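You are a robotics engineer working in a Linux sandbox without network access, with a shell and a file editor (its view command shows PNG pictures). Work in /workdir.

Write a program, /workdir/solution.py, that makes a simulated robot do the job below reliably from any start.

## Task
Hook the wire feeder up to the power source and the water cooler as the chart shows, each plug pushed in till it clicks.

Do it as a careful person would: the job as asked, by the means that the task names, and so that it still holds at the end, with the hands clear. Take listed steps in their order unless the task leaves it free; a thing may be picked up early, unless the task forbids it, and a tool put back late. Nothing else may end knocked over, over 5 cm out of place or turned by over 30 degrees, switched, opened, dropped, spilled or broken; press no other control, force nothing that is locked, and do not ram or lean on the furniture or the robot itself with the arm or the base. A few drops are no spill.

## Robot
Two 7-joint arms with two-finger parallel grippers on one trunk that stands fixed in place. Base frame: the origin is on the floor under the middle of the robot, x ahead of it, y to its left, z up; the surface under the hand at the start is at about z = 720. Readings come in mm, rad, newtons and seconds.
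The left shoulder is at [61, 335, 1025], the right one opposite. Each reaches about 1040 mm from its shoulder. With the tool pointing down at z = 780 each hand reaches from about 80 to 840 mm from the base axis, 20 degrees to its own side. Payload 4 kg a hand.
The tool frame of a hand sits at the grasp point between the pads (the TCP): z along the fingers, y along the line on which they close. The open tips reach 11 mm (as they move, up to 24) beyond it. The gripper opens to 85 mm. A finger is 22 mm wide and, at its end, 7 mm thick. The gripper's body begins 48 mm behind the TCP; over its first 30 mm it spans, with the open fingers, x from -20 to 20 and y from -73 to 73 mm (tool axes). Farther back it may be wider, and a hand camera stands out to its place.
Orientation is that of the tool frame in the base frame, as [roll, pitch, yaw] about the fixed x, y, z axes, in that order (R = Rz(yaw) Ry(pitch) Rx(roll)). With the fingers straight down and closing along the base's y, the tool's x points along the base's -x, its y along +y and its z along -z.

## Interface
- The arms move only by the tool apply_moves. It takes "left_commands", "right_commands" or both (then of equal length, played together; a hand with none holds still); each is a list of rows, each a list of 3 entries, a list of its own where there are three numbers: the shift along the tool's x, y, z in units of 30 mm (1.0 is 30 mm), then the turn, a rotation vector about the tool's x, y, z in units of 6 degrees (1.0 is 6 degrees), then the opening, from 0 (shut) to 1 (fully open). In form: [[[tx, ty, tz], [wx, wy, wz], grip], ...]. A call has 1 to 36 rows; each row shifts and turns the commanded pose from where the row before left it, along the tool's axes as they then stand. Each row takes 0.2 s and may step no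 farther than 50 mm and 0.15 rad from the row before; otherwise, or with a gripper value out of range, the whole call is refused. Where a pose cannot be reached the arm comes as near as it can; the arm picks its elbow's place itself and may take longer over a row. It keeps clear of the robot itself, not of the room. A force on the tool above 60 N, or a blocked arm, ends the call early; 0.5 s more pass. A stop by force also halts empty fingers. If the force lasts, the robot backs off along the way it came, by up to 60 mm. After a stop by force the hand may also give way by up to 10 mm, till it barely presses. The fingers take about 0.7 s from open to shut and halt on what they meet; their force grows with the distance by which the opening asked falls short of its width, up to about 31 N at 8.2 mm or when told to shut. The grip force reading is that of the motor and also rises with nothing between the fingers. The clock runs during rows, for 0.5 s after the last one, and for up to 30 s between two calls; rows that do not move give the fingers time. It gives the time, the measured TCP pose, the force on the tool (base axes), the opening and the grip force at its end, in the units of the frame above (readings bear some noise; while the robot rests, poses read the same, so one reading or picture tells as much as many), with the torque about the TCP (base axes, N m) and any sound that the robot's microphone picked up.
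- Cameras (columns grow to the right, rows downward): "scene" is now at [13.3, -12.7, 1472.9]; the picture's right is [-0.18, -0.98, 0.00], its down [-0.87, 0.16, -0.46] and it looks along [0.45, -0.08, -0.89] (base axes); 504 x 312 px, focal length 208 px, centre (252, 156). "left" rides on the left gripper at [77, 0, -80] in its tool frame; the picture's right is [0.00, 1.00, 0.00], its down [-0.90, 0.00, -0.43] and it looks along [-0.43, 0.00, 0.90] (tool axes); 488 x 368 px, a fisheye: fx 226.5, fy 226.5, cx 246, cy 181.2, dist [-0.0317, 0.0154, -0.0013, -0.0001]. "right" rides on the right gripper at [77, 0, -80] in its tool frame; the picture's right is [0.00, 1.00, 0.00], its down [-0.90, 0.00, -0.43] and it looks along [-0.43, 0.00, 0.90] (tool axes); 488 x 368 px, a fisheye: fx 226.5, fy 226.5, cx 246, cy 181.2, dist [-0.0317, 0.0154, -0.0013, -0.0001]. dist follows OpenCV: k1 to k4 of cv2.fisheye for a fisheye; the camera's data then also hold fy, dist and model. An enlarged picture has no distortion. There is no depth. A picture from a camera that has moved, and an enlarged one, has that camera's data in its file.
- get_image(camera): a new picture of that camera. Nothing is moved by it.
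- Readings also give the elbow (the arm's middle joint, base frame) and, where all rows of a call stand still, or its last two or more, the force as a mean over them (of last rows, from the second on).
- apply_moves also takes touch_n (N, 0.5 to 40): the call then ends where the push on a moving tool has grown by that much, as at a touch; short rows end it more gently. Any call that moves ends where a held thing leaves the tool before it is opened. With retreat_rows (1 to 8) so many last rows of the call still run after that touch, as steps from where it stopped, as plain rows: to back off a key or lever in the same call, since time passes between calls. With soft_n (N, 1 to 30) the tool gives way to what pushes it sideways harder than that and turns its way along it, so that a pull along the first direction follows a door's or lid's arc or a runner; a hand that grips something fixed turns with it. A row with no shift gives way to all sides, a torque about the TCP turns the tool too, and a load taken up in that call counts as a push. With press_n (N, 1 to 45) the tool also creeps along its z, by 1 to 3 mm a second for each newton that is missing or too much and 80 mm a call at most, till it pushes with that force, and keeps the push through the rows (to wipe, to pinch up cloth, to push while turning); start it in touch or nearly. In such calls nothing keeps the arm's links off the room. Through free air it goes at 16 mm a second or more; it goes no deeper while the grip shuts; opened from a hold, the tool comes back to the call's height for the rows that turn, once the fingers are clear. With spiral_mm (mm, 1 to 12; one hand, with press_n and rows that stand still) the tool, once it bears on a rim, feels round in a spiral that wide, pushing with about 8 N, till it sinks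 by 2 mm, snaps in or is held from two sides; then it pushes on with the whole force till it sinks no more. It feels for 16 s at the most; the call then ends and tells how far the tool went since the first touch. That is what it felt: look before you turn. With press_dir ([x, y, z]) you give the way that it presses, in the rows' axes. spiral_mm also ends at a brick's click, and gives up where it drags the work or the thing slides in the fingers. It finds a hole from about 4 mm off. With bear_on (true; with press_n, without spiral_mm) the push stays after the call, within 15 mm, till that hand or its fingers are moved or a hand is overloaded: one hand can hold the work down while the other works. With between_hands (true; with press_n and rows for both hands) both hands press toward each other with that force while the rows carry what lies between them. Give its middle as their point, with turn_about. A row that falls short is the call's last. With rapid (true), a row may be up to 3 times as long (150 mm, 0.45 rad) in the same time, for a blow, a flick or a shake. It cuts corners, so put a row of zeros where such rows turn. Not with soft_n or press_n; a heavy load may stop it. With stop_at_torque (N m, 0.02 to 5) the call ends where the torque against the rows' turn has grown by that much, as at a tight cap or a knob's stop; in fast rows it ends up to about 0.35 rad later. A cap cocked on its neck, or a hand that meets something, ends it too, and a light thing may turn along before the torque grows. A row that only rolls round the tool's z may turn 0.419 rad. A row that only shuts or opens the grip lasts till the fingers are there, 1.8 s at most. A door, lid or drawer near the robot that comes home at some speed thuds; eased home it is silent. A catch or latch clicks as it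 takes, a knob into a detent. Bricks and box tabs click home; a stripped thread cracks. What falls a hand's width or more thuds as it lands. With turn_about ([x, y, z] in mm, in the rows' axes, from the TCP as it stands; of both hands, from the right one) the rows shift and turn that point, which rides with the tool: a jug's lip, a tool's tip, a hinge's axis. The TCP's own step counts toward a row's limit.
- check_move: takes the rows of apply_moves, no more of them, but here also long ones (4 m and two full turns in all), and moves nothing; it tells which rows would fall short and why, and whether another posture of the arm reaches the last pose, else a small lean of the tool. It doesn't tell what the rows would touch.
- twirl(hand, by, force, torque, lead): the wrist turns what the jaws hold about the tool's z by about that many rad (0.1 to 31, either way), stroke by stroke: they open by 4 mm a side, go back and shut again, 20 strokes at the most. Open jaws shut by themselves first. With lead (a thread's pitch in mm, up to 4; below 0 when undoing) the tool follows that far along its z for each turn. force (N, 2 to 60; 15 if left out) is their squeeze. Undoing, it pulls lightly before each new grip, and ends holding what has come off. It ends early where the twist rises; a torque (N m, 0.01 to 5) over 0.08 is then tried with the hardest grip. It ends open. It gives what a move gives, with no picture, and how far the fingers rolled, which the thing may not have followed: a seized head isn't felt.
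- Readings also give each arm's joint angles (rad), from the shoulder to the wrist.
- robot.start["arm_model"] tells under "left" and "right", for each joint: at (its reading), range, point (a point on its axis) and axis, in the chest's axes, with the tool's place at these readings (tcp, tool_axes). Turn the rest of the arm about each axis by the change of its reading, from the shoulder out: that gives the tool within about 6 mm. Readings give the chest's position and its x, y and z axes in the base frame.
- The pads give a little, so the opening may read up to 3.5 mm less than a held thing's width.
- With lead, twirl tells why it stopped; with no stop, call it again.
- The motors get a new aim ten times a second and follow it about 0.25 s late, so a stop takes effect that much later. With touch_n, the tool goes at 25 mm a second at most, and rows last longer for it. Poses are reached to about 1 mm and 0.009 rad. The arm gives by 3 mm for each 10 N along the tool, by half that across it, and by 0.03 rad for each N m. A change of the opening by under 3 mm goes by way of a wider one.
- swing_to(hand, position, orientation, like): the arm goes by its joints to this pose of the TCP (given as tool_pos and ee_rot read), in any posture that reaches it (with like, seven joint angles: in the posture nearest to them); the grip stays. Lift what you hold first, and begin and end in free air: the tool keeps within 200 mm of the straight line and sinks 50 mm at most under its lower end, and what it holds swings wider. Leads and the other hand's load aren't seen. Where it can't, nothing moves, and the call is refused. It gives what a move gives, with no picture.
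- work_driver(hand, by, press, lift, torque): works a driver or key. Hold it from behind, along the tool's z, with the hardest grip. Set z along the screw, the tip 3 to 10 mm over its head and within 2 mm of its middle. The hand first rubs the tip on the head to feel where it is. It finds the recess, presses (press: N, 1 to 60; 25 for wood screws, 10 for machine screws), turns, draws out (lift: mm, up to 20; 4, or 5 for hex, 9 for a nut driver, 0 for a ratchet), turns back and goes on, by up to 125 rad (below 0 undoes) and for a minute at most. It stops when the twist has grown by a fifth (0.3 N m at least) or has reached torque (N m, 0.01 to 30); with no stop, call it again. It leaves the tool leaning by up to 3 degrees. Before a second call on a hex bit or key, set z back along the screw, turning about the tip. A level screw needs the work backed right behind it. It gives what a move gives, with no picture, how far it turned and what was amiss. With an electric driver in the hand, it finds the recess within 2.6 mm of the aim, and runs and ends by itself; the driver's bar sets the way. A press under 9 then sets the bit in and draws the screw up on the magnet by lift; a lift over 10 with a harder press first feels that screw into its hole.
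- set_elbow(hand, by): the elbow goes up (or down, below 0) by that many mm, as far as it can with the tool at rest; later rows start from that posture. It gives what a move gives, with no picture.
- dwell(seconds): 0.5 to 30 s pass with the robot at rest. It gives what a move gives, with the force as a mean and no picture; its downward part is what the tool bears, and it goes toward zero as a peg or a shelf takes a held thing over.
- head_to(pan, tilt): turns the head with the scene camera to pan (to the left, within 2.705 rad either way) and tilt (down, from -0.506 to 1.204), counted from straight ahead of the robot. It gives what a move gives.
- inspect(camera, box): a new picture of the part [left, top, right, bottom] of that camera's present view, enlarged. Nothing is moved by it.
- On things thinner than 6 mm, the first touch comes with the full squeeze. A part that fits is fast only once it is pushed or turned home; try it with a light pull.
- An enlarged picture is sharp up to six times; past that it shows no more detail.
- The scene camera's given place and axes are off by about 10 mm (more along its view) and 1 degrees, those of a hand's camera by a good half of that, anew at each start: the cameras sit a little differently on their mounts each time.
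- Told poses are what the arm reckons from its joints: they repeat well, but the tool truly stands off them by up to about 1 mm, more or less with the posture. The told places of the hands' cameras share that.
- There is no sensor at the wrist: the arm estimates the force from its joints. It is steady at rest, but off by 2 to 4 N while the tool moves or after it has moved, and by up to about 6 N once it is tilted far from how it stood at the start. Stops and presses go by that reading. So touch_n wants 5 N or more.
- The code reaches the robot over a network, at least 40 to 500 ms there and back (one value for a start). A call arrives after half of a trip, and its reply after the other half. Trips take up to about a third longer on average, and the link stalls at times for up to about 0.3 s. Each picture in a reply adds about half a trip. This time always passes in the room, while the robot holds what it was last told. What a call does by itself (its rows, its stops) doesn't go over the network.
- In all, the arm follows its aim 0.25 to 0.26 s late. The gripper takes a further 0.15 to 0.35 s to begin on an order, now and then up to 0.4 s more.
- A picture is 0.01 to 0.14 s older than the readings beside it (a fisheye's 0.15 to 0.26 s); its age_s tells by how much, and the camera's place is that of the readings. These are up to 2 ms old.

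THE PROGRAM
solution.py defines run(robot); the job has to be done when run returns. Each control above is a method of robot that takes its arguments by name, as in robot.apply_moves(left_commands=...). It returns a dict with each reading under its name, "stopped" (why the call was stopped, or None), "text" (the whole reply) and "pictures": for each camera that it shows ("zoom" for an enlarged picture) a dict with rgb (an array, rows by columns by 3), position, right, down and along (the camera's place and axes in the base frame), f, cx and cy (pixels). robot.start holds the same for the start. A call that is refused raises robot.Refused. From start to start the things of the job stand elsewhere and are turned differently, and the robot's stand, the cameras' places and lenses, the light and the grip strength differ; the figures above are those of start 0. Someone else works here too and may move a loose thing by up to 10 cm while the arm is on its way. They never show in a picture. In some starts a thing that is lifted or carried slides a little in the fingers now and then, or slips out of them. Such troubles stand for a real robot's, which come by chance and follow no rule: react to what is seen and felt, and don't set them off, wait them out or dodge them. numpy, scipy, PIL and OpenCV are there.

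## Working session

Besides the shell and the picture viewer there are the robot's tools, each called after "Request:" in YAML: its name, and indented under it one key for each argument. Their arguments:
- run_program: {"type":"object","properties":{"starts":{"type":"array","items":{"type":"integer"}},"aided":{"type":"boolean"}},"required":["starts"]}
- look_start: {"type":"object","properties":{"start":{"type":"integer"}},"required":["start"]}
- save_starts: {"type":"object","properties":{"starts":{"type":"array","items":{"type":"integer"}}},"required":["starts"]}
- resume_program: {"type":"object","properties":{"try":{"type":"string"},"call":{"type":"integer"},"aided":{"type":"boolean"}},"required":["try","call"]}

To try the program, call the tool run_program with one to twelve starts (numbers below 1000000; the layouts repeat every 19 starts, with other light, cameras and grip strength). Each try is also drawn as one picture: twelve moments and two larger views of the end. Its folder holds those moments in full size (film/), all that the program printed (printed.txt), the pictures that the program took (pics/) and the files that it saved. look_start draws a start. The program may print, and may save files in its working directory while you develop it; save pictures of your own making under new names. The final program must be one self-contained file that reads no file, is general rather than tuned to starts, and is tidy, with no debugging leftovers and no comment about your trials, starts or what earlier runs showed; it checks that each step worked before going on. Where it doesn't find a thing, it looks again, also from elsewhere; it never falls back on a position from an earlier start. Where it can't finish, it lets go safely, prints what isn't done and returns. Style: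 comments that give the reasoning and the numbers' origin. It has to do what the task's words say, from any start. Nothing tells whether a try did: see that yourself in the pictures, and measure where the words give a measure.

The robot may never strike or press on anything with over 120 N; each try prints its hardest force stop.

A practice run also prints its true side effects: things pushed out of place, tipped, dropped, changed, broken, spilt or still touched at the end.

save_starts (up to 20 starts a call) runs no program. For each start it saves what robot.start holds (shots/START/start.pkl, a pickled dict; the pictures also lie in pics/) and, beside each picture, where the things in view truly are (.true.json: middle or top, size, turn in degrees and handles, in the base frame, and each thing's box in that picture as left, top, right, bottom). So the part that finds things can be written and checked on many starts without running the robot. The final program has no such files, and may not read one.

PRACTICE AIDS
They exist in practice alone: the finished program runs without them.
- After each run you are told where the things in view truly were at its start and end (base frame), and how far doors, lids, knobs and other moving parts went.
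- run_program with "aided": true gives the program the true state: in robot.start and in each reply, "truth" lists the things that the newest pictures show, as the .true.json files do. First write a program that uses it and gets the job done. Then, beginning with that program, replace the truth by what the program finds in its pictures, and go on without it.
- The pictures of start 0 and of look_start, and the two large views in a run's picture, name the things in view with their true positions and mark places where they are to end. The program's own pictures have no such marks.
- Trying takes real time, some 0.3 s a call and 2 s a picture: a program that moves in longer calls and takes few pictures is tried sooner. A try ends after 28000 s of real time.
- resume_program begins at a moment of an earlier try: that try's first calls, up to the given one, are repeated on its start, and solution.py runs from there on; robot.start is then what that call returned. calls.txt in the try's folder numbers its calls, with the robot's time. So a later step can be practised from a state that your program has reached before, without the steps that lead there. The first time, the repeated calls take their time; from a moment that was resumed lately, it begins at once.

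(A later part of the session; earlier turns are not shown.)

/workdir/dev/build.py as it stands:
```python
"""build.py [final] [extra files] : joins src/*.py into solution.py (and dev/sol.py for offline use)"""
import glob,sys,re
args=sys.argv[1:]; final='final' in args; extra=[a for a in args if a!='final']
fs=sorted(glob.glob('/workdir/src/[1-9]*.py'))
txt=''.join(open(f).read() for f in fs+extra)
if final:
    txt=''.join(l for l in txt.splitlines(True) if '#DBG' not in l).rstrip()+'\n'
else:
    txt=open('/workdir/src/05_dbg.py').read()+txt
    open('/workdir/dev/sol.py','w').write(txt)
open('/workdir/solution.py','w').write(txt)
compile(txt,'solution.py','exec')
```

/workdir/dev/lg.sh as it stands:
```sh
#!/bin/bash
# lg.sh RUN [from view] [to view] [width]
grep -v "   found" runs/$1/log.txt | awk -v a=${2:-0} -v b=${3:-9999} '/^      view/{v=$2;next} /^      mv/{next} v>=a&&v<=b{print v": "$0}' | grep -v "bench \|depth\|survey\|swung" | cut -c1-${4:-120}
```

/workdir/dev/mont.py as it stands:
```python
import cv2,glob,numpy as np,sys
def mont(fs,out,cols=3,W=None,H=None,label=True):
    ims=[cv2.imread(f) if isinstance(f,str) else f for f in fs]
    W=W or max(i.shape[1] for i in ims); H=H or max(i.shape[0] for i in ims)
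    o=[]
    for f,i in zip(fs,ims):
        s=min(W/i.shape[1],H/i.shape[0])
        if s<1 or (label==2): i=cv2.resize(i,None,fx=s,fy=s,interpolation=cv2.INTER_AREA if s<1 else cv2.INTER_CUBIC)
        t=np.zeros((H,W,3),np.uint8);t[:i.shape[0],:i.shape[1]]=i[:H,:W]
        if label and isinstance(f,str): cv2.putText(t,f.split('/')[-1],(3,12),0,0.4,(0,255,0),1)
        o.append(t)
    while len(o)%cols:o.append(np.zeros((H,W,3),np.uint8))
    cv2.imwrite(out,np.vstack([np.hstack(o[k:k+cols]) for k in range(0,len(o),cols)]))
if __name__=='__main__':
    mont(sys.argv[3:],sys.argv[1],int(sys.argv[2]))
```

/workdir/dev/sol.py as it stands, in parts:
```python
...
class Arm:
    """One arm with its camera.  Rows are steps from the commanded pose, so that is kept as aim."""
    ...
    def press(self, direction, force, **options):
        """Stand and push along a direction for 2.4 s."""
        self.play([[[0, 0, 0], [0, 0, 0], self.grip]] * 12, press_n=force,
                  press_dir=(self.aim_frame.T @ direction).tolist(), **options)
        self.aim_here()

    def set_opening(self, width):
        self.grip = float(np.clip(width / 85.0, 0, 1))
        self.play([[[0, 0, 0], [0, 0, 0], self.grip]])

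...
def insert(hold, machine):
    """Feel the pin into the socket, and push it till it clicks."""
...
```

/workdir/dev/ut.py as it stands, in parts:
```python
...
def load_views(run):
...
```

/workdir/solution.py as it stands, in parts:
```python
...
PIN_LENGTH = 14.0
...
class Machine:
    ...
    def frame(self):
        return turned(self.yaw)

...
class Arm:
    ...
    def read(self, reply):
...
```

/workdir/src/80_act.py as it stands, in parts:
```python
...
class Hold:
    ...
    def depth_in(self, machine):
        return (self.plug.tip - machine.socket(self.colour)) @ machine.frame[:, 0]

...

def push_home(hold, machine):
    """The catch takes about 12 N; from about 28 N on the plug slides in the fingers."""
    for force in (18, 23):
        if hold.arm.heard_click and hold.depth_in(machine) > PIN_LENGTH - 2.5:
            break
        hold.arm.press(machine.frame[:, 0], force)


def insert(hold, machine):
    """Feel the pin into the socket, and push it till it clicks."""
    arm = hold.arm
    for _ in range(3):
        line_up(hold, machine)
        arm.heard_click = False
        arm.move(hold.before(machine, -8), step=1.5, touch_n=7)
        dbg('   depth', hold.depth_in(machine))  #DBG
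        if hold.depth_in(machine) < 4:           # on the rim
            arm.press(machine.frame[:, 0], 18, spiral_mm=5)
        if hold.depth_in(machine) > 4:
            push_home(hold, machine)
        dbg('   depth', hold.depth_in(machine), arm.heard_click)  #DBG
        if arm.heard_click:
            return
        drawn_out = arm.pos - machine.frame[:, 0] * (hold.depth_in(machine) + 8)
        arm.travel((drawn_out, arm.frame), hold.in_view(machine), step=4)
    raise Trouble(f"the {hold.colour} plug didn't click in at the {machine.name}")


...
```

```bash
cd /workdir; python3 dev/anom.py 023 | cut -c1-150; grep -c thud runs/023*/log.txt; awk '/connect red water/,/bench/' runs/023_start26/log.txt | grep -v found | sed "s/'press_dir': \[[^]]*\]//" | cut -c1-150 | tail -16; grep "gap water cooler red" runs/023_start26/log.txt; python3 - <<'E'
import sys;sys.path.insert(0,'/workdir/dev')
from ut import *
V=load_views('023_start26');last=None
for n,v in V.items():
    for t in v.d['truth']:
        if t['name'].startswith('red') and t['centre'][1]<-240 and t['centre'][2]>760 and t['centre'][0]>680:
            k=(np.round(t['centre'],1).tolist(),t['yaw'],t['tilt'])
            if k!=last:print(n,k)
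            last=k
E
```

```text
023_start26 held 0.76 8 gaps -2.4..1.7 spirals 4
   v48 [black power source] cable grasp [659.6  -97.26 746.06] [-30.89   5.73   0.  ] 24.0 4.25
   v58 [red water cooler] grasp [ 578.57 -282.36  750.48] [-51.95   5.73 -14.32] 26.48 7.58 40
   v60 [red water cooler] gap water cooler red 1.74 0.91 ERR [ 0.8  1.   1.3 -1.  -2. ]
   v73 [blue water cooler] gap wire feeder blue -2.39 0.91 ERR [ 3.2  0.8  0.3  0.1 -1. ]
   v75 [blue water cooler] gap water cooler red 1.3 0.91 ERR [ 1.3  0.1  1.3 -0.9 -2. ]
023_start45 held 0.69 8 gaps -0.8..0.7 spirals 2
   v48 [black power source] cable grasp [ 655.82 -100.67  746.06] [-29.76   5.73  -0.  ] 24.0 4.19
023_start64 held 0.79 8 gaps -0.8..1.2 spirals 5
   v48 [black power source] cable grasp [653.73 -97.59 746.06] [-18.43   5.73   0.  ] 24.0 3.42
   v58 [red water cooler] close red 0.94 0.7373683 [ 566.22 -290.43  729.57] [-55.71   0.14] ERR [ 0.5 -0.1 -0.4 -0.7  0.1]
   v64 [blue wire feeder] grasp [634.19 -27.89 750.49] [-18.04   5.83  14.32] 34.48 6.7 28
023_start83 held 0.73 8 gaps -1.3..1.0 spirals 2
   v0 [] swing refused right 380 400 360
   v48 [black power source] cable grasp [ 658.69 -100.19  746.06] [-28.78   5.73   0.  ] 24.0 3.74
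   v51 [black power source] cable grasp [558.74  28.03 746.06] [23.45  5.73  0.  ] 24.0 3.42
   v61 [red wire feeder] grasp [ 672.82 -136.1   750.48] [-17.42   5.73  14.32] 34.48 13.84 28
   v61 [red wire feeder] mv 367s r [ 672.5 -136.4  754.3] [-17.6   5.7  14.1] F [0.8 2.7 2.4] w 35.3 {'touch_n': 8} stopped in row 18 (right hand): th
   v61 [red wire feeder] TROUBLE the fingers met something 4 mm short of the grip
   v65 [red wire feeder] grasp [ 677.71 -132.3   748.35] [-17.48  16.04   0.  ] 34.48 13.85 28
   v70 [red wire feeder] cable grasp [587.46 -49.75 746.06] [-24.05   5.73   0.  ] 24.0 3.42
   v74 [blue wire feeder] way out [-37.76  13.21   0.  ]
   v83 [blue water cooler] gap wire feeder blue -1.26 0.91 ERR [-1.   1.   0.5  0.   0. ]
   v87 [blue water cooler] gap wire feeder black -1.33 0.86 ERR [ 0.6 -0.2  0.   0.  -1. ]
runs/023_start26/log.txt:0
runs/023_start45/log.txt:0
runs/023_start64/log.txt:0
runs/023_start83/log.txt:0
   depth 6.66
      mv 341s r [ 686.9 -255.4  788.5] [ 0.5  5.1 -0.2] F [-16.4  -0.3   5.4] w 19.2 {'press_n': 18, }  heard: snap
   depth 13.32 True
      mv 343s r [ 687.  -255.4  788.6] [ 0.5  4.9 -0.2] F [-1.5  1.2  0.9] w 28.0   
      mv 345s r [ 687.4 -255.7  850.4] [ 0.5  6.  -0.2] F [0.2 1.1 0.3] w 28.0   
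      mv 346s r [ 696.4 -254.3  850.7] [-0.1  1.5  0.2] F [-0.2 -1.   0. ] w 28.0   
      mv 346s r [ 690.4 -253.6  850.5] [ 0.2 -0.1  0.1] F [ 0.9 -0.2 -1.2] w 28.0   
      view 60
   gap water cooler red 1.74 0.91 ERR [ 0.8  1.   1.3 -1.  -2. ]
      mv 349s r [ 586.2 -334.6  950.6] [ 0.2 -0.1  0.2] F [ 0.7 -0.3  0. ] w 84.8   
      view 61
      mv 351s r [ 555.3 -179.2  951. ] [ 0.2 -0.1 -0.1] F [ 2.1 -1.1  1. ] w 84.8   
      view 62
      mv 353s r [585.1 -24.3 949.6] [ 0.1 -0.3 -0.1] F [0.7 0.3 0.9] w 84.8   
      view 63
bench right [('power source', 'black'), ('power source', 'yellow'), ('water cooler', 'red'), ('wire feeder', 'black'), ('wire feeder', 'red'), ('wire 
   gap water cooler red 1.74 0.91 ERR [ 0.8  1.   1.3 -1.  -2. ]
   gap water cooler red 1.3 0.91 ERR [ 1.3  0.1  1.3 -0.9 -2. ]
60 ([693.0, -255.0, 769.0], -89.0, 92)
```

```bash
cd /workdir; cat > dev/resume26.py <<'E'


# ---- development only ----
def run(robot):
    arm = Arm(robot, 'right'); arm.grip = 0.0
    def truth(tag):
        r = robot.get_image(camera='right')
        print(tag, arm.pos, arm.force, [(t['centre'], t['yaw'], t['tilt']) for t in r['truth'] if t['name'].startswith('red hose plug') and t['centre'][1] < -240])
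    truth('after 18 N')
    arm.press(np.array([1.0, 0, 0]), 23); truth('after 23 N')
    arm.set_opening(28); truth('opened')
    robot.dwell(seconds=10); truth('later')
E
python3 dev/build.py dev/resume26.py; grep -n " 34[0-3]\.[0-9] s" runs/023_start26/calls.txt
```

```text
185:185 340.8 s apply_moves
186:186 342.8 s apply_moves
```

Request:
resume_program:
  try: "023_start26"
  call: 185
  aided: true

```text
start 26: the program crashed; ended at 341 s after 0 calls; force stops 0; side effects: hk red lead a is still touched; picture: runs/024_start26/film.png
truly, at the start (base frame, mm): black power lead middle [440.0, 181.0, 725.0]; black power lead plug middle [579.0, 325.0, 731.0], turned -93.0 degrees; black power lead plug middle [561.0, 21.0, 731.0], turned -93.0 degrees; yellow control lead middle [541.0, 86.0, 724.0]; yellow control lead plug middle [587.0, 184.0, 730.0], turned -65.0 degrees; yellow control lead plug middle [651.0, 43.0, 730.0], turned -65.0 degrees; blue hose middle [469.0, -130.0, 724.0]; blue hose plug middle [542.0, -310.0, 729.0], turned -106.0 degrees; blue hose plug middle [645.0, -29.0, 729.0], turned -108.0 degrees; red hose middle [613.0, -128.0, 725.0]; red hose plug middle [578.0, -229.0, 729.0], turned -155.0 degrees; red hose plug middle [701.0, -186.0, 729.0], turned -170.0 degrees
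truly, at the end (base frame, mm): black power lead middle [567.0, 192.0, 747.0]; black power lead plug middle [694.0, 345.0, 770.0], turned -90.0 degrees; black power lead plug middle [694.0, 40.0, 769.0], turned -89.0 degrees; yellow control lead middle [612.0, 195.0, 765.0]; yellow control lead plug middle [694.0, 265.0, 771.0], turned -90.0 degrees; yellow control lead plug middle [694.0, 110.0, 770.0], turned -90.0 degrees; blue hose middle [470.0, -128.0, 724.0]; blue hose plug middle [542.0, -310.0, 729.0], turned -106.0 degrees; blue hose plug middle [644.0, -27.0, 729.0], turned -110.0 degrees; red hose middle [612.0, -176.0, 764.0]; red hose plug middle [693.0, -255.0, 768.0], turned -87.0 degrees; red hose plug middle [694.0, -99.0, 770.0], turned -91.0 degrees; hook-up chart middle [888.0, 10.0, 960.0], turned -93.0 degrees
Traceback (most recent call last):
  File "solution.py", line 1444, in run
    arm = Arm(robot, 'right'); arm.grip = 0.0
  File "solution.py", line 602, in __init__
    self.lens = robot.start['pictures'][side]
                ~~~~~~~~~~~~~~~~~~~~~~~^^^^^^
KeyError: 'right'
```

```bash
cd /workdir; sed -i "s/    arm = Arm(robot, 'right'); arm.grip = 0.0/    robot.start['pictures'] = {'right': None}; arm = Arm(robot, 'right'); arm.grip = 0.0/" dev/resume26.py; python3 dev/build.py dev/resume26.py; bash dev/lg.sh 023_start26 58 59 150
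```

```text
58:    close red 0.91 0.99960405 [ 579.95 -292.84  729.54] [-51.95  -0.01] ERR [ 1.9  1.  -0.5  0.1 -0. ]
58:    grasp [ 578.57 -282.36  750.48] [-51.95   5.73 -14.32] 26.48 7.58 40
58:    way out [-0.  0. -0.]
59:    held red 0.84 [0.18 1.1  1.26] -0.49 ERR [ 1.7  0.6  0.9  0.6 -0.7]
```

Request:
resume_program:
  try: "023_start26"
  call: 185
  aided: true

```text
start 26: the program ran to its end; ended at 357 s after 7 calls; force stops 0; side effects: none; picture: runs/025_start26/film.png
truly, at the start (base frame, mm): black power lead middle [440.0, 181.0, 725.0]; black power lead plug middle [579.0, 325.0, 731.0], turned -93.0 degrees; black power lead plug middle [561.0, 21.0, 731.0], turned -93.0 degrees; yellow control lead middle [541.0, 86.0, 724.0]; yellow control lead plug middle [587.0, 184.0, 730.0], turned -65.0 degrees; yellow control lead plug middle [651.0, 43.0, 730.0], turned -65.0 degrees; blue hose middle [469.0, -130.0, 724.0]; blue hose plug middle [542.0, -310.0, 729.0], turned -106.0 degrees; blue hose plug middle [645.0, -29.0, 729.0], turned -108.0 degrees; red hose middle [613.0, -128.0, 725.0]; red hose plug middle [578.0, -229.0, 729.0], turned -155.0 degrees; red hose plug middle [701.0, -186.0, 729.0], turned -170.0 degrees
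truly, at the end (base frame, mm): black power lead middle [567.0, 192.0, 747.0]; black power lead plug middle [694.0, 345.0, 770.0], turned -90.0 degrees; black power lead plug middle [694.0, 40.0, 769.0], turned -89.0 degrees; yellow control lead middle [612.0, 195.0, 765.0]; yellow control lead plug middle [694.0, 265.0, 771.0], turned -90.0 degrees; yellow control lead plug middle [694.0, 110.0, 770.0], turned -90.0 degrees; blue hose middle [470.0, -128.0, 724.0]; blue hose plug middle [542.0, -310.0, 729.0], turned -106.0 degrees; blue hose plug middle [644.0, -27.0, 729.0], turned -110.0 degrees; red hose middle [612.0, -176.0, 765.0]; red hose plug middle [694.0, -255.0, 769.0], turned -89.0 degrees; red hose plug middle [694.0, -99.0, 770.0], turned -91.0 degrees; hook-up chart middle [888.0, 10.0, 960.0], turned -93.0 degrees
after 18 N [ 686.8 -255.1  788.5] [-16.4  -0.3   5.4] [([693.0, -255.0, 768.0], -87.0, 93)]
after 23 N [ 688.3 -255.3  788.5] [-24.3  -1.    8.8] [([694.0, -255.0, 768.0], -88.0, 93)]
opened [ 688.3 -255.3  788.7] [-1.9  0.5  0.1] [([694.0, -255.0, 769.0], -89.0, 92)]
later [ 688.3 -255.3  788.7] [-1.9  0.5  0.1] [([694.0, -255.0, 769.0], -89.0, 92)]
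```

```bash
cd /workdir; python3 - <<'E'
def sub(p,a,b):
    s=open(p).read();assert a in s,a;open(p,'w').write(s.replace(a,b))
sub('src/80_act.py','''    """The catch takes about 12 N; from about 28 N on the plug slides in the fingers."""
    for force in (18, 23):
        if hold.arm.heard_click and hold.depth_in(machine) > PIN_LENGTH - 2.5:
            break
        hold.arm.press(machine.frame[:, 0], force)
''','''    """The catch takes about 12 N, and a plug that is a little cocked needs more for its last mm; from
    about 28 N on it slides in the fingers."""
    for force in (18, 23):
        hold.arm.press(machine.frame[:, 0], force)
''')
sub('src/90_job.py','''            arm.heard_click = False
            push_home(hold, machine)
''','''            push_home(hold, machine)
''')
E
python3 dev/build.py final; awk 'length>120{print FILENAME":"NR": "length}' solution.py; grep -c -i "dbg\|truth\|open(" solution.py; grep -n "def run" solution.py; md5sum solution.py
```

```text
0
1376:def run(robot):
cc86d81c98ba817a253fecec6fe7f41d  solution.py
```

Request:
run_program:
  starts: [2000,2001,2002,2003,2004,2005,2006,2007,2008,2009]

```text
start 2000: the program ran to its end; ended at 472 s after 256 calls; force stops 0; side effects: none; picture: runs/026_start2000/film.png
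truly, at the start (base frame, mm): black power lead middle [373.0, 246.0, 724.0]; black power lead plug middle [534.0, 365.0, 731.0], turned -103.0 degrees; black power lead plug middle [465.0, 68.0, 731.0], turned -103.0 degrees; yellow control lead middle [511.0, 168.0, 724.0]; yellow control lead plug middle [597.0, 241.0, 730.0], turned -93.0 degrees; yellow control lead plug middle [589.0, 86.0, 730.0], turned -93.0 degrees; blue hose middle [458.0, -171.0, 724.0]; blue hose plug middle [624.0, -284.0, 729.0], turned -75.0 degrees; blue hose plug middle [543.0, 10.0, 729.0], turned -75.0 degrees; red hose middle [515.0, -105.0, 725.0]; red hose plug middle [589.0, -191.0, 729.0], turned -96.0 degrees; red hose plug middle [605.0, -36.0, 729.0], turned -96.0 degrees; hook-up chart middle [831.0, 47.0, 960.0], turned -89.0 degrees
truly, at the end (base frame, mm): black power lead middle [517.0, 242.0, 748.0]; black power lead plug middle [645.0, 395.0, 770.0], turned -90.0 degrees; black power lead plug middle [644.0, 90.0, 770.0], turned -90.0 degrees; yellow control lead middle [562.0, 237.0, 765.0]; yellow control lead plug middle [644.0, 315.0, 770.0], turned -90.0 degrees; yellow control lead plug middle [644.0, 160.0, 770.0], turned -90.0 degrees; blue hose middle [518.0, -133.0, 744.0]; blue hose plug middle [644.0, -285.0, 770.0], turned -90.0 degrees; blue hose plug middle [644.0, 20.0, 770.0], turned -90.0 degrees; red hose middle [562.0, -127.0, 765.0]; red hose plug middle [645.0, -205.0, 770.0], turned -90.0 degrees; red hose plug middle [644.0, -50.0, 770.0], turned -90.0 degrees
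All eight plugs are clicked in.

start 2001: the program ran to its end; ended at 528 s after 263 calls; force stops 0; side effects: none; picture: runs/026_start2001/film.png
truly, at the start (base frame, mm): black power lead middle [345.0, 167.0, 725.0]; black power lead plug middle [465.0, 327.0, 731.0], turned -87.0 degrees; black power lead plug middle [484.0, 23.0, 731.0], turned -86.0 degrees; yellow control lead middle [396.0, 203.0, 724.0]; yellow control lead plug middle [504.0, 234.0, 730.0], turned -117.0 degrees; yellow control lead plug middle [434.0, 96.0, 730.0], turned -117.0 degrees; blue hose middle [443.0, -145.0, 724.0]; blue hose plug middle [572.0, -290.0, 729.0], turned -91.0 degrees; blue hose plug middle [576.0, 15.0, 729.0], turned -90.0 degrees; red hose middle [497.0, -102.0, 725.0]; red hose plug middle [583.0, -175.0, 729.0], turned -87.0 degrees; red hose plug middle [574.0, -21.0, 729.0], turned -87.0 degrees; hook-up chart middle [781.0, 23.0, 960.0], turned -93.0 degrees
truly, at the end (base frame, mm): black power lead middle [467.0, 192.0, 748.0]; black power lead plug middle [594.0, 345.0, 770.0], turned -90.0 degrees; black power lead plug middle [594.0, 40.0, 770.0], turned -90.0 degrees; yellow control lead middle [512.0, 187.0, 764.0]; yellow control lead plug middle [594.0, 265.0, 770.0], turned -90.0 degrees; yellow control lead plug middle [594.0, 110.0, 770.0], turned -90.0 degrees; blue hose middle [467.0, -192.0, 743.0]; blue hose plug middle [595.0, -335.0, 770.0], turned -90.0 degrees; blue hose plug middle [594.0, -30.0, 770.0], turned -90.0 degrees; red hose middle [512.0, -177.0, 764.0]; red hose plug middle [594.0, -255.0, 769.0], turned -89.0 degrees; red hose plug middle [594.0, -100.0, 770.0], turned -90.0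 degrees
All eight plugs are clicked in.

start 2002: the program ran to its end; ended at 631 s after 325 calls; force stops 0; side effects: none; picture: runs/026_start2002/film.png
truly, at the start (base frame, mm): black power lead middle [440.0, 181.0, 725.0]; black power lead plug middle [579.0, 325.0, 731.0], turned -93.0 degrees; black power lead plug middle [561.0, 21.0, 731.0], turned -93.0 degrees; yellow control lead middle [541.0, 86.0, 724.0]; yellow control lead plug middle [587.0, 184.0, 730.0], turned -65.0 degrees; yellow control lead plug middle [651.0, 43.0, 730.0], turned -65.0 degrees; blue hose middle [469.0, -130.0, 724.0]; blue hose plug middle [542.0, -310.0, 729.0], turned -106.0 degrees; blue hose plug middle [645.0, -29.0, 729.0], turned -108.0 degrees; red hose middle [613.0, -128.0, 725.0]; red hose plug middle [578.0, -229.0, 729.0], turned -155.0 degrees; red hose plug middle [701.0, -186.0, 729.0], turned -170.0 degrees
truly, at the end (base frame, mm): black power lead middle [567.0, 193.0, 746.0]; black power lead plug middle [694.0, 345.0, 770.0], turned -90.0 degrees; black power lead plug middle [694.0, 40.0, 769.0], turned -90.0 degrees; yellow control lead middle [612.0, 195.0, 763.0]; yellow control lead plug middle [694.0, 265.0, 770.0], turned -90.0 degrees; yellow control lead plug middle [694.0, 110.0, 770.0], turned -90.0 degrees; blue hose middle [569.0, -185.0, 742.0]; blue hose plug middle [695.0, -335.0, 769.0], turned -90.0 degrees; blue hose plug middle [694.0, -30.0, 769.0], turned -90.0 degrees; red hose middle [614.0, -174.0, 765.0]; red hose plug middle [694.0, -255.0, 770.0], turned -90.0 degrees; red hose plug middle [694.0, -100.0, 770.0], turned -90.0 degrees
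All eight plugs are clicked in.

start 2003: the program ran to its end; ended at 510 s after 265 calls; force stops 0; side effects: none; picture: runs/026_start2003/film.png
truly, at the start (base frame, mm): black power lead middle [481.0, 207.0, 725.0]; black power lead plug middle [573.0, 381.0, 731.0], turned -76.0 degrees; black power lead plug middle [645.0, 85.0, 731.0], turned -76.0 degrees; yellow control lead middle [560.0, 325.0, 724.0]; yellow control lead plug middle [674.0, 349.0, 730.0], turned -123.0 degrees; yellow control lead plug middle [589.0, 219.0, 730.0], turned -123.0 degrees; blue hose middle [384.0, -108.0, 714.0]; blue hose plug middle [523.0, -250.0, 730.0], turned -85.0 degrees; blue hose plug middle [501.0, 52.0, 730.0], turned -87.0 degrees; red hose middle [491.0, -72.0, 725.0]; red hose plug middle [555.0, -164.0, 729.0], turned -102.0 degrees; red hose plug middle [587.0, -13.0, 729.0], turned -102.0 degrees
truly, at the end (base frame, mm): black power lead middle [566.0, 247.0, 748.0]; black power lead plug middle [694.0, 395.0, 770.0], turned -90.0 degrees; black power lead plug middle [694.0, 90.0, 770.0], turned -90.0 degrees; yellow control lead middle [612.0, 233.0, 763.0]; yellow control lead plug middle [694.0, 315.0, 770.0], turned -90.0 degrees; yellow control lead plug middle [694.0, 160.0, 770.0], turned -90.0 degrees; blue hose middle [568.0, -132.0, 742.0]; blue hose plug middle [694.0, -285.0, 770.0], turned -90.0 degrees; blue hose plug middle [694.0, 20.0, 770.0], turned -90.0 degrees; red hose middle [612.0, -127.0, 765.0]; red hose plug middle [694.0, -205.0, 770.0], turned -90.0 degrees; red hose plug middle [694.0, -50.0, 770.0], turned -91.0 degrees
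All eight plugs are clicked in.

start 2004: the program ran to its end; ended at 466 s after 254 calls; force stops 0; side effects: none; picture: runs/026_start2004/film.png
truly, at the start (base frame, mm): black power lead middle [336.0, 112.0, 725.0]; black power lead plug middle [440.0, 283.0, 731.0], turned -81.0 degrees; black power lead plug middle [487.0, -19.0, 731.0], turned -81.0 degrees; yellow control lead middle [460.0, 153.0, 724.0]; yellow control lead plug middle [550.0, 221.0, 730.0], turned -97.0 degrees; yellow control lead plug middle [533.0, 67.0, 730.0], turned -97.0 degrees; blue hose middle [341.0, -209.0, 724.0]; blue hose plug middle [439.0, -383.0, 729.0], turned -101.0 degrees; blue hose plug middle [497.0, -84.0, 729.0], turned -101.0 degrees; red hose middle [465.0, -304.0, 725.0]; red hose plug middle [575.0, -328.0, 729.0], turned -59.0 degrees; red hose plug middle [495.0, -195.0, 729.0], turned -59.0 degrees; hook-up chart middle [782.0, -24.0, 960.0], turned -92.0 degrees
truly, at the end (base frame, mm): black power lead middle [467.0, 143.0, 748.0]; black power lead plug middle [594.0, 295.0, 770.0], turned -90.0 degrees; black power lead plug middle [594.0, -10.0, 770.0], turned -90.0 degrees; yellow control lead middle [512.0, 137.0, 763.0]; yellow control lead plug middle [594.0, 215.0, 770.0], turned -90.0 degrees; yellow control lead plug middle [594.0, 60.0, 770.0], turned -90.0 degrees; blue hose middle [468.0, -233.0, 745.0]; blue hose plug middle [595.0, -385.0, 770.0], turned -90.0 degrees; blue hose plug middle [595.0, -80.0, 770.0], turned -90.0 degrees; red hose middle [512.0, -227.0, 765.0]; red hose plug middle [595.0, -305.0, 770.0], turned -90.0 degrees; red hose plug middle [595.0, -150.0, 770.0], turned -90.0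 degrees
All eight plugs are clicked in.

start 2005: the program ran to its end; ended at 499 s after 271 calls; force stops 0; side effects: none; picture: runs/026_start2005/film.png
truly, at the start (base frame, mm): black power lead middle [300.0, 156.0, 725.0]; black power lead plug middle [467.0, 265.0, 731.0], turned -107.0 degrees; black power lead plug middle [380.0, -27.0, 731.0], turned -107.0 degrees; yellow control lead middle [405.0, 20.0, 724.0]; yellow control lead plug middle [438.0, 128.0, 730.0], turned -61.0 degrees; yellow control lead plug middle [514.0, -7.0, 730.0], turned -60.0 degrees; blue hose middle [311.0, -276.0, 724.0]; blue hose plug middle [463.0, -406.0, 729.0], turned -81.0 degrees; blue hose plug middle [415.0, -104.0, 729.0], turned -81.0 degrees; red hose middle [403.0, -274.0, 725.0]; red hose plug middle [511.0, -307.0, 729.0], turned -64.0 degrees; red hose plug middle [442.0, -168.0, 729.0], turned -64.0 degrees; hook-up chart middle [724.0, -19.0, 960.0], turned -87.0 degrees
truly, at the end (base frame, mm): black power lead middle [417.0, 143.0, 748.0]; black power lead plug middle [544.0, 295.0, 770.0], turned -90.0 degrees; black power lead plug middle [544.0, -10.0, 770.0], turned -90.0 degrees; yellow control lead middle [462.0, 137.0, 764.0]; yellow control lead plug middle [544.0, 215.0, 770.0], turned -90.0 degrees; yellow control lead plug middle [544.0, 60.0, 770.0], turned -90.0 degrees; blue hose middle [418.0, -232.0, 745.0]; blue hose plug middle [545.0, -385.0, 770.0], turned -90.0 degrees; blue hose plug middle [545.0, -80.0, 770.0], turned -90.0 degrees; red hose middle [463.0, -227.0, 765.0]; red hose plug middle [545.0, -305.0, 770.0], turned -90.0 degrees; red hose plug middle [545.0, -150.0, 770.0],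 turned -90.0 degrees
Setback: the right hand was stopped on its way: it fell short.
All eight plugs are clicked in.

start 2006: the program ran to its end; ended at 463 s after 257 calls; force stops 0; side effects: none; picture: runs/026_start2006/film.png
truly, at the start (base frame, mm): black power lead middle [293.0, 105.0, 725.0]; black power lead plug middle [421.0, 259.0, 731.0], turned -89.0 degrees; black power lead plug middle [424.0, -46.0, 731.0], turned -89.0 degrees; yellow control lead middle [429.0, 139.0, 724.0]; yellow control lead plug middle [512.0, 216.0, 730.0], turned -91.0 degrees; yellow control lead plug middle [510.0, 61.0, 730.0], turned -91.0 degrees; blue hose middle [295.0, -332.0, 724.0]; blue hose plug middle [476.0, -418.0, 729.0], turned -66.0 degrees; blue hose plug middle [350.0, -140.0, 729.0], turned -66.0 degrees; red hose middle [427.0, -204.0, 725.0]; red hose plug middle [487.0, -299.0, 729.0], turned -104.0 degrees; red hose plug middle [526.0, -149.0, 729.0], turned -104.0 degrees; hook-up chart middle [716.0, -71.0, 960.0], turned -89.0 degrees
truly, at the end (base frame, mm): black power lead middle [417.0, 93.0, 745.0]; black power lead plug middle [544.0, 245.0, 770.0], turned -90.0 degrees; black power lead plug middle [544.0, -60.0, 769.0], turned -90.0 degrees; yellow control lead middle [462.0, 87.0, 763.0]; yellow control lead plug middle [544.0, 165.0, 770.0], turned -90.0 degrees; yellow control lead plug middle [544.0, 10.0, 770.0], turned -90.0 degrees; blue hose middle [418.0, -282.0, 743.0]; blue hose plug middle [545.0, -435.0, 770.0], turned -90.0 degrees; blue hose plug middle [544.0, -130.0, 770.0], turned -90.0 degrees; red hose middle [462.0, -277.0, 766.0]; red hose plug middle [545.0, -355.0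, 770.0], turned -90.0 degrees; red hose plug middle [545.0, -200.0, 770.0], turned -90.0 degrees
All eight plugs are clicked in.

start 2007: the program ran to its end; ended at 485 s after 258 calls; force stops 0; side effects: none; picture: runs/026_start2007/film.png
truly, at the start (base frame, mm): black power lead middle [518.0, 257.0, 727.0]; black power lead plug middle [642.0, 418.0, 731.0], turned -86.0 degrees; black power lead plug middle [653.0, 114.0, 731.0], turned -86.0 degrees; yellow control lead middle [503.0, 280.0, 724.0]; yellow control lead plug middle [604.0, 332.0, 730.0], turned -107.0 degrees; yellow control lead plug middle [561.0, 182.0, 730.0], turned -107.0 degrees; blue hose middle [482.0, -93.0, 724.0]; blue hose plug middle [609.0, -249.0, 729.0], turned -91.0 degrees; blue hose plug middle [615.0, 56.0, 729.0], turned -91.0 degrees; red hose middle [556.0, -140.0, 725.0]; red hose plug middle [664.0, -171.0, 729.0], turned -62.0 degrees; red hose plug middle [593.0, -33.0, 729.0], turned -63.0 degrees; hook-up chart middle [890.0, 72.0, 960.0], turned -93.0 degrees
truly, at the end (base frame, mm): black power lead middle [568.0, 241.0, 746.0]; black power lead plug middle [694.0, 395.0, 770.0], turned -90.0 degrees; black power lead plug middle [694.0, 90.0, 770.0], turned -90.0 degrees; yellow control lead middle [612.0, 237.0, 763.0]; yellow control lead plug middle [694.0, 315.0, 770.0], turned -90.0 degrees; yellow control lead plug middle [694.0, 160.0, 770.0], turned -90.0 degrees; blue hose middle [567.0, -134.0, 747.0]; blue hose plug middle [694.0, -285.0, 770.0], turned -90.0 degrees; blue hose plug middle [694.0, 20.0, 770.0], turned -90.0 degrees; red hose middle [612.0, -127.0, 765.0]; red hose plug middle [695.0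, -205.0, 770.0], turned -90.0 degrees; red hose plug middle [694.0, -50.0, 770.0], turned -90.0 degrees
All eight plugs are clicked in.

start 2008: the program ran to its end; ended at 442 s after 250 calls; force stops 0; side effects: none; picture: runs/026_start2008/film.png
truly, at the start (base frame, mm): black power lead middle [343.0, 109.0, 725.0]; black power lead plug middle [467.0, 266.0, 731.0], turned -88.0 degrees; black power lead plug middle [478.0, -39.0, 731.0], turned -88.0 degrees; yellow control lead middle [353.0, 53.0, 724.0]; yellow control lead plug middle [381.0, 162.0, 730.0], turned -58.0 degrees; yellow control lead plug middle [464.0, 31.0, 730.0], turned -58.0 degrees; blue hose middle [371.0, -269.0, 724.0]; blue hose plug middle [529.0, -393.0, 729.0], turned -78.0 degrees; blue hose plug middle [467.0, -94.0, 729.0], turned -78.0 degrees; red hose middle [397.0, -278.0, 725.0]; red hose plug middle [507.0, -301.0, 729.0], turned -59.0 degrees; red hose plug middle [427.0, -169.0, 729.0], turned -59.0 degrees; hook-up chart middle [738.0, -21.0, 960.0], turned -92.0 degrees
truly, at the end (base frame, mm): black power lead middle [417.0, 143.0, 748.0]; black power lead plug middle [544.0, 295.0, 770.0], turned -90.0 degrees; black power lead plug middle [544.0, -10.0, 770.0], turned -90.0 degrees; yellow control lead middle [462.0, 137.0, 762.0]; yellow control lead plug middle [544.0, 215.0, 770.0], turned -90.0 degrees; yellow control lead plug middle [544.0, 60.0, 770.0], turned -90.0 degrees; blue hose middle [418.0, -232.0, 745.0]; blue hose plug middle [545.0, -385.0, 770.0], turned -90.0 degrees; blue hose plug middle [545.0, -80.0, 770.0], turned -90.0 degrees; red hose middle [462.0, -227.0, 766.0]; red hose plug middle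 [545.0, -305.0, 770.0], turned -90.0 degrees; red hose plug middle [545.0, -150.0, 770.0], turned -90.0 degrees
All eight plugs are clicked in.

start 2009: the program ran to its end; ended at 580 s after 254 calls; force stops 0; side effects: none; picture: runs/026_start2009/film.png
truly, at the start (base frame, mm): black power lead middle [351.0, 236.0, 727.0]; black power lead plug middle [484.0, 396.0, 731.0], turned -87.0 degrees; black power lead plug middle [476.0, 90.0, 731.0], turned -85.0 degrees; yellow control lead middle [335.0, 141.0, 724.0]; yellow control lead plug middle [432.0, 197.0, 730.0], turned -103.0 degrees; yellow control lead plug middle [398.0, 45.0, 730.0], turned -106.0 degrees; blue hose middle [378.0, -137.0, 724.0]; blue hose plug middle [496.0, -300.0, 729.0], turned -95.0 degrees; blue hose plug middle [520.0, 4.0, 729.0], turned -95.0 degrees; red hose middle [409.0, -157.0, 725.0]; red hose plug middle [495.0, -230.0, 729.0], turned -87.0 degrees; red hose plug middle [487.0, -75.0, 729.0], turned -87.0 degrees; hook-up chart middle [770.0, 45.0, 960.0], turned -94.0 degrees
truly, at the end (base frame, mm): black power lead middle [485.0, 253.0, 760.0]; black power lead plug middle [594.0, 395.0, 770.0], turned -90.0 degrees; black power lead plug middle [594.0, 90.0, 770.0], turned -90.0 degrees; yellow control lead middle [511.0, 236.0, 763.0]; yellow control lead plug middle [594.0, 315.0, 770.0], turned -90.0 degrees; yellow control lead plug middle [594.0, 160.0, 770.0], turned -90.0 degrees; blue hose middle [468.0, -133.0, 745.0]; blue hose plug middle [595.0, -285.0, 770.0], turned -90.0 degrees; blue hose plug middle [594.0, 20.0, 770.0], turned -90.0 degrees; red hose middle [512.0, -127.0, 765.0]; red hose plug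 middle [594.0, -205.0, 770.0], turned -90.0 degrees; red hose plug middle [594.0, -50.0, 770.0], turned -90.0 degrees
All eight plugs are clicked in.
```

```bash
cd /workdir && md5sum solution.py && wc -l solution.py && ls runs | tail -15 && cat runs/026_start2005/printed.txt && ls runs/026_start2005
```

```text
cc86d81c98ba817a253fecec6fe7f41d  solution.py
1386 solution.py
023_start45
023_start64
023_start83
024_start26
025_start26
026_start2000
026_start2001
026_start2002
026_start2003
026_start2004
026_start2005
026_start2006
026_start2007
026_start2008
026_start2009
Setback: the right hand was stopped on its way: it fell short.
All eight plugs are clicked in.
calls.txt
film
film.png
pics
printed.txt
solution.py
```

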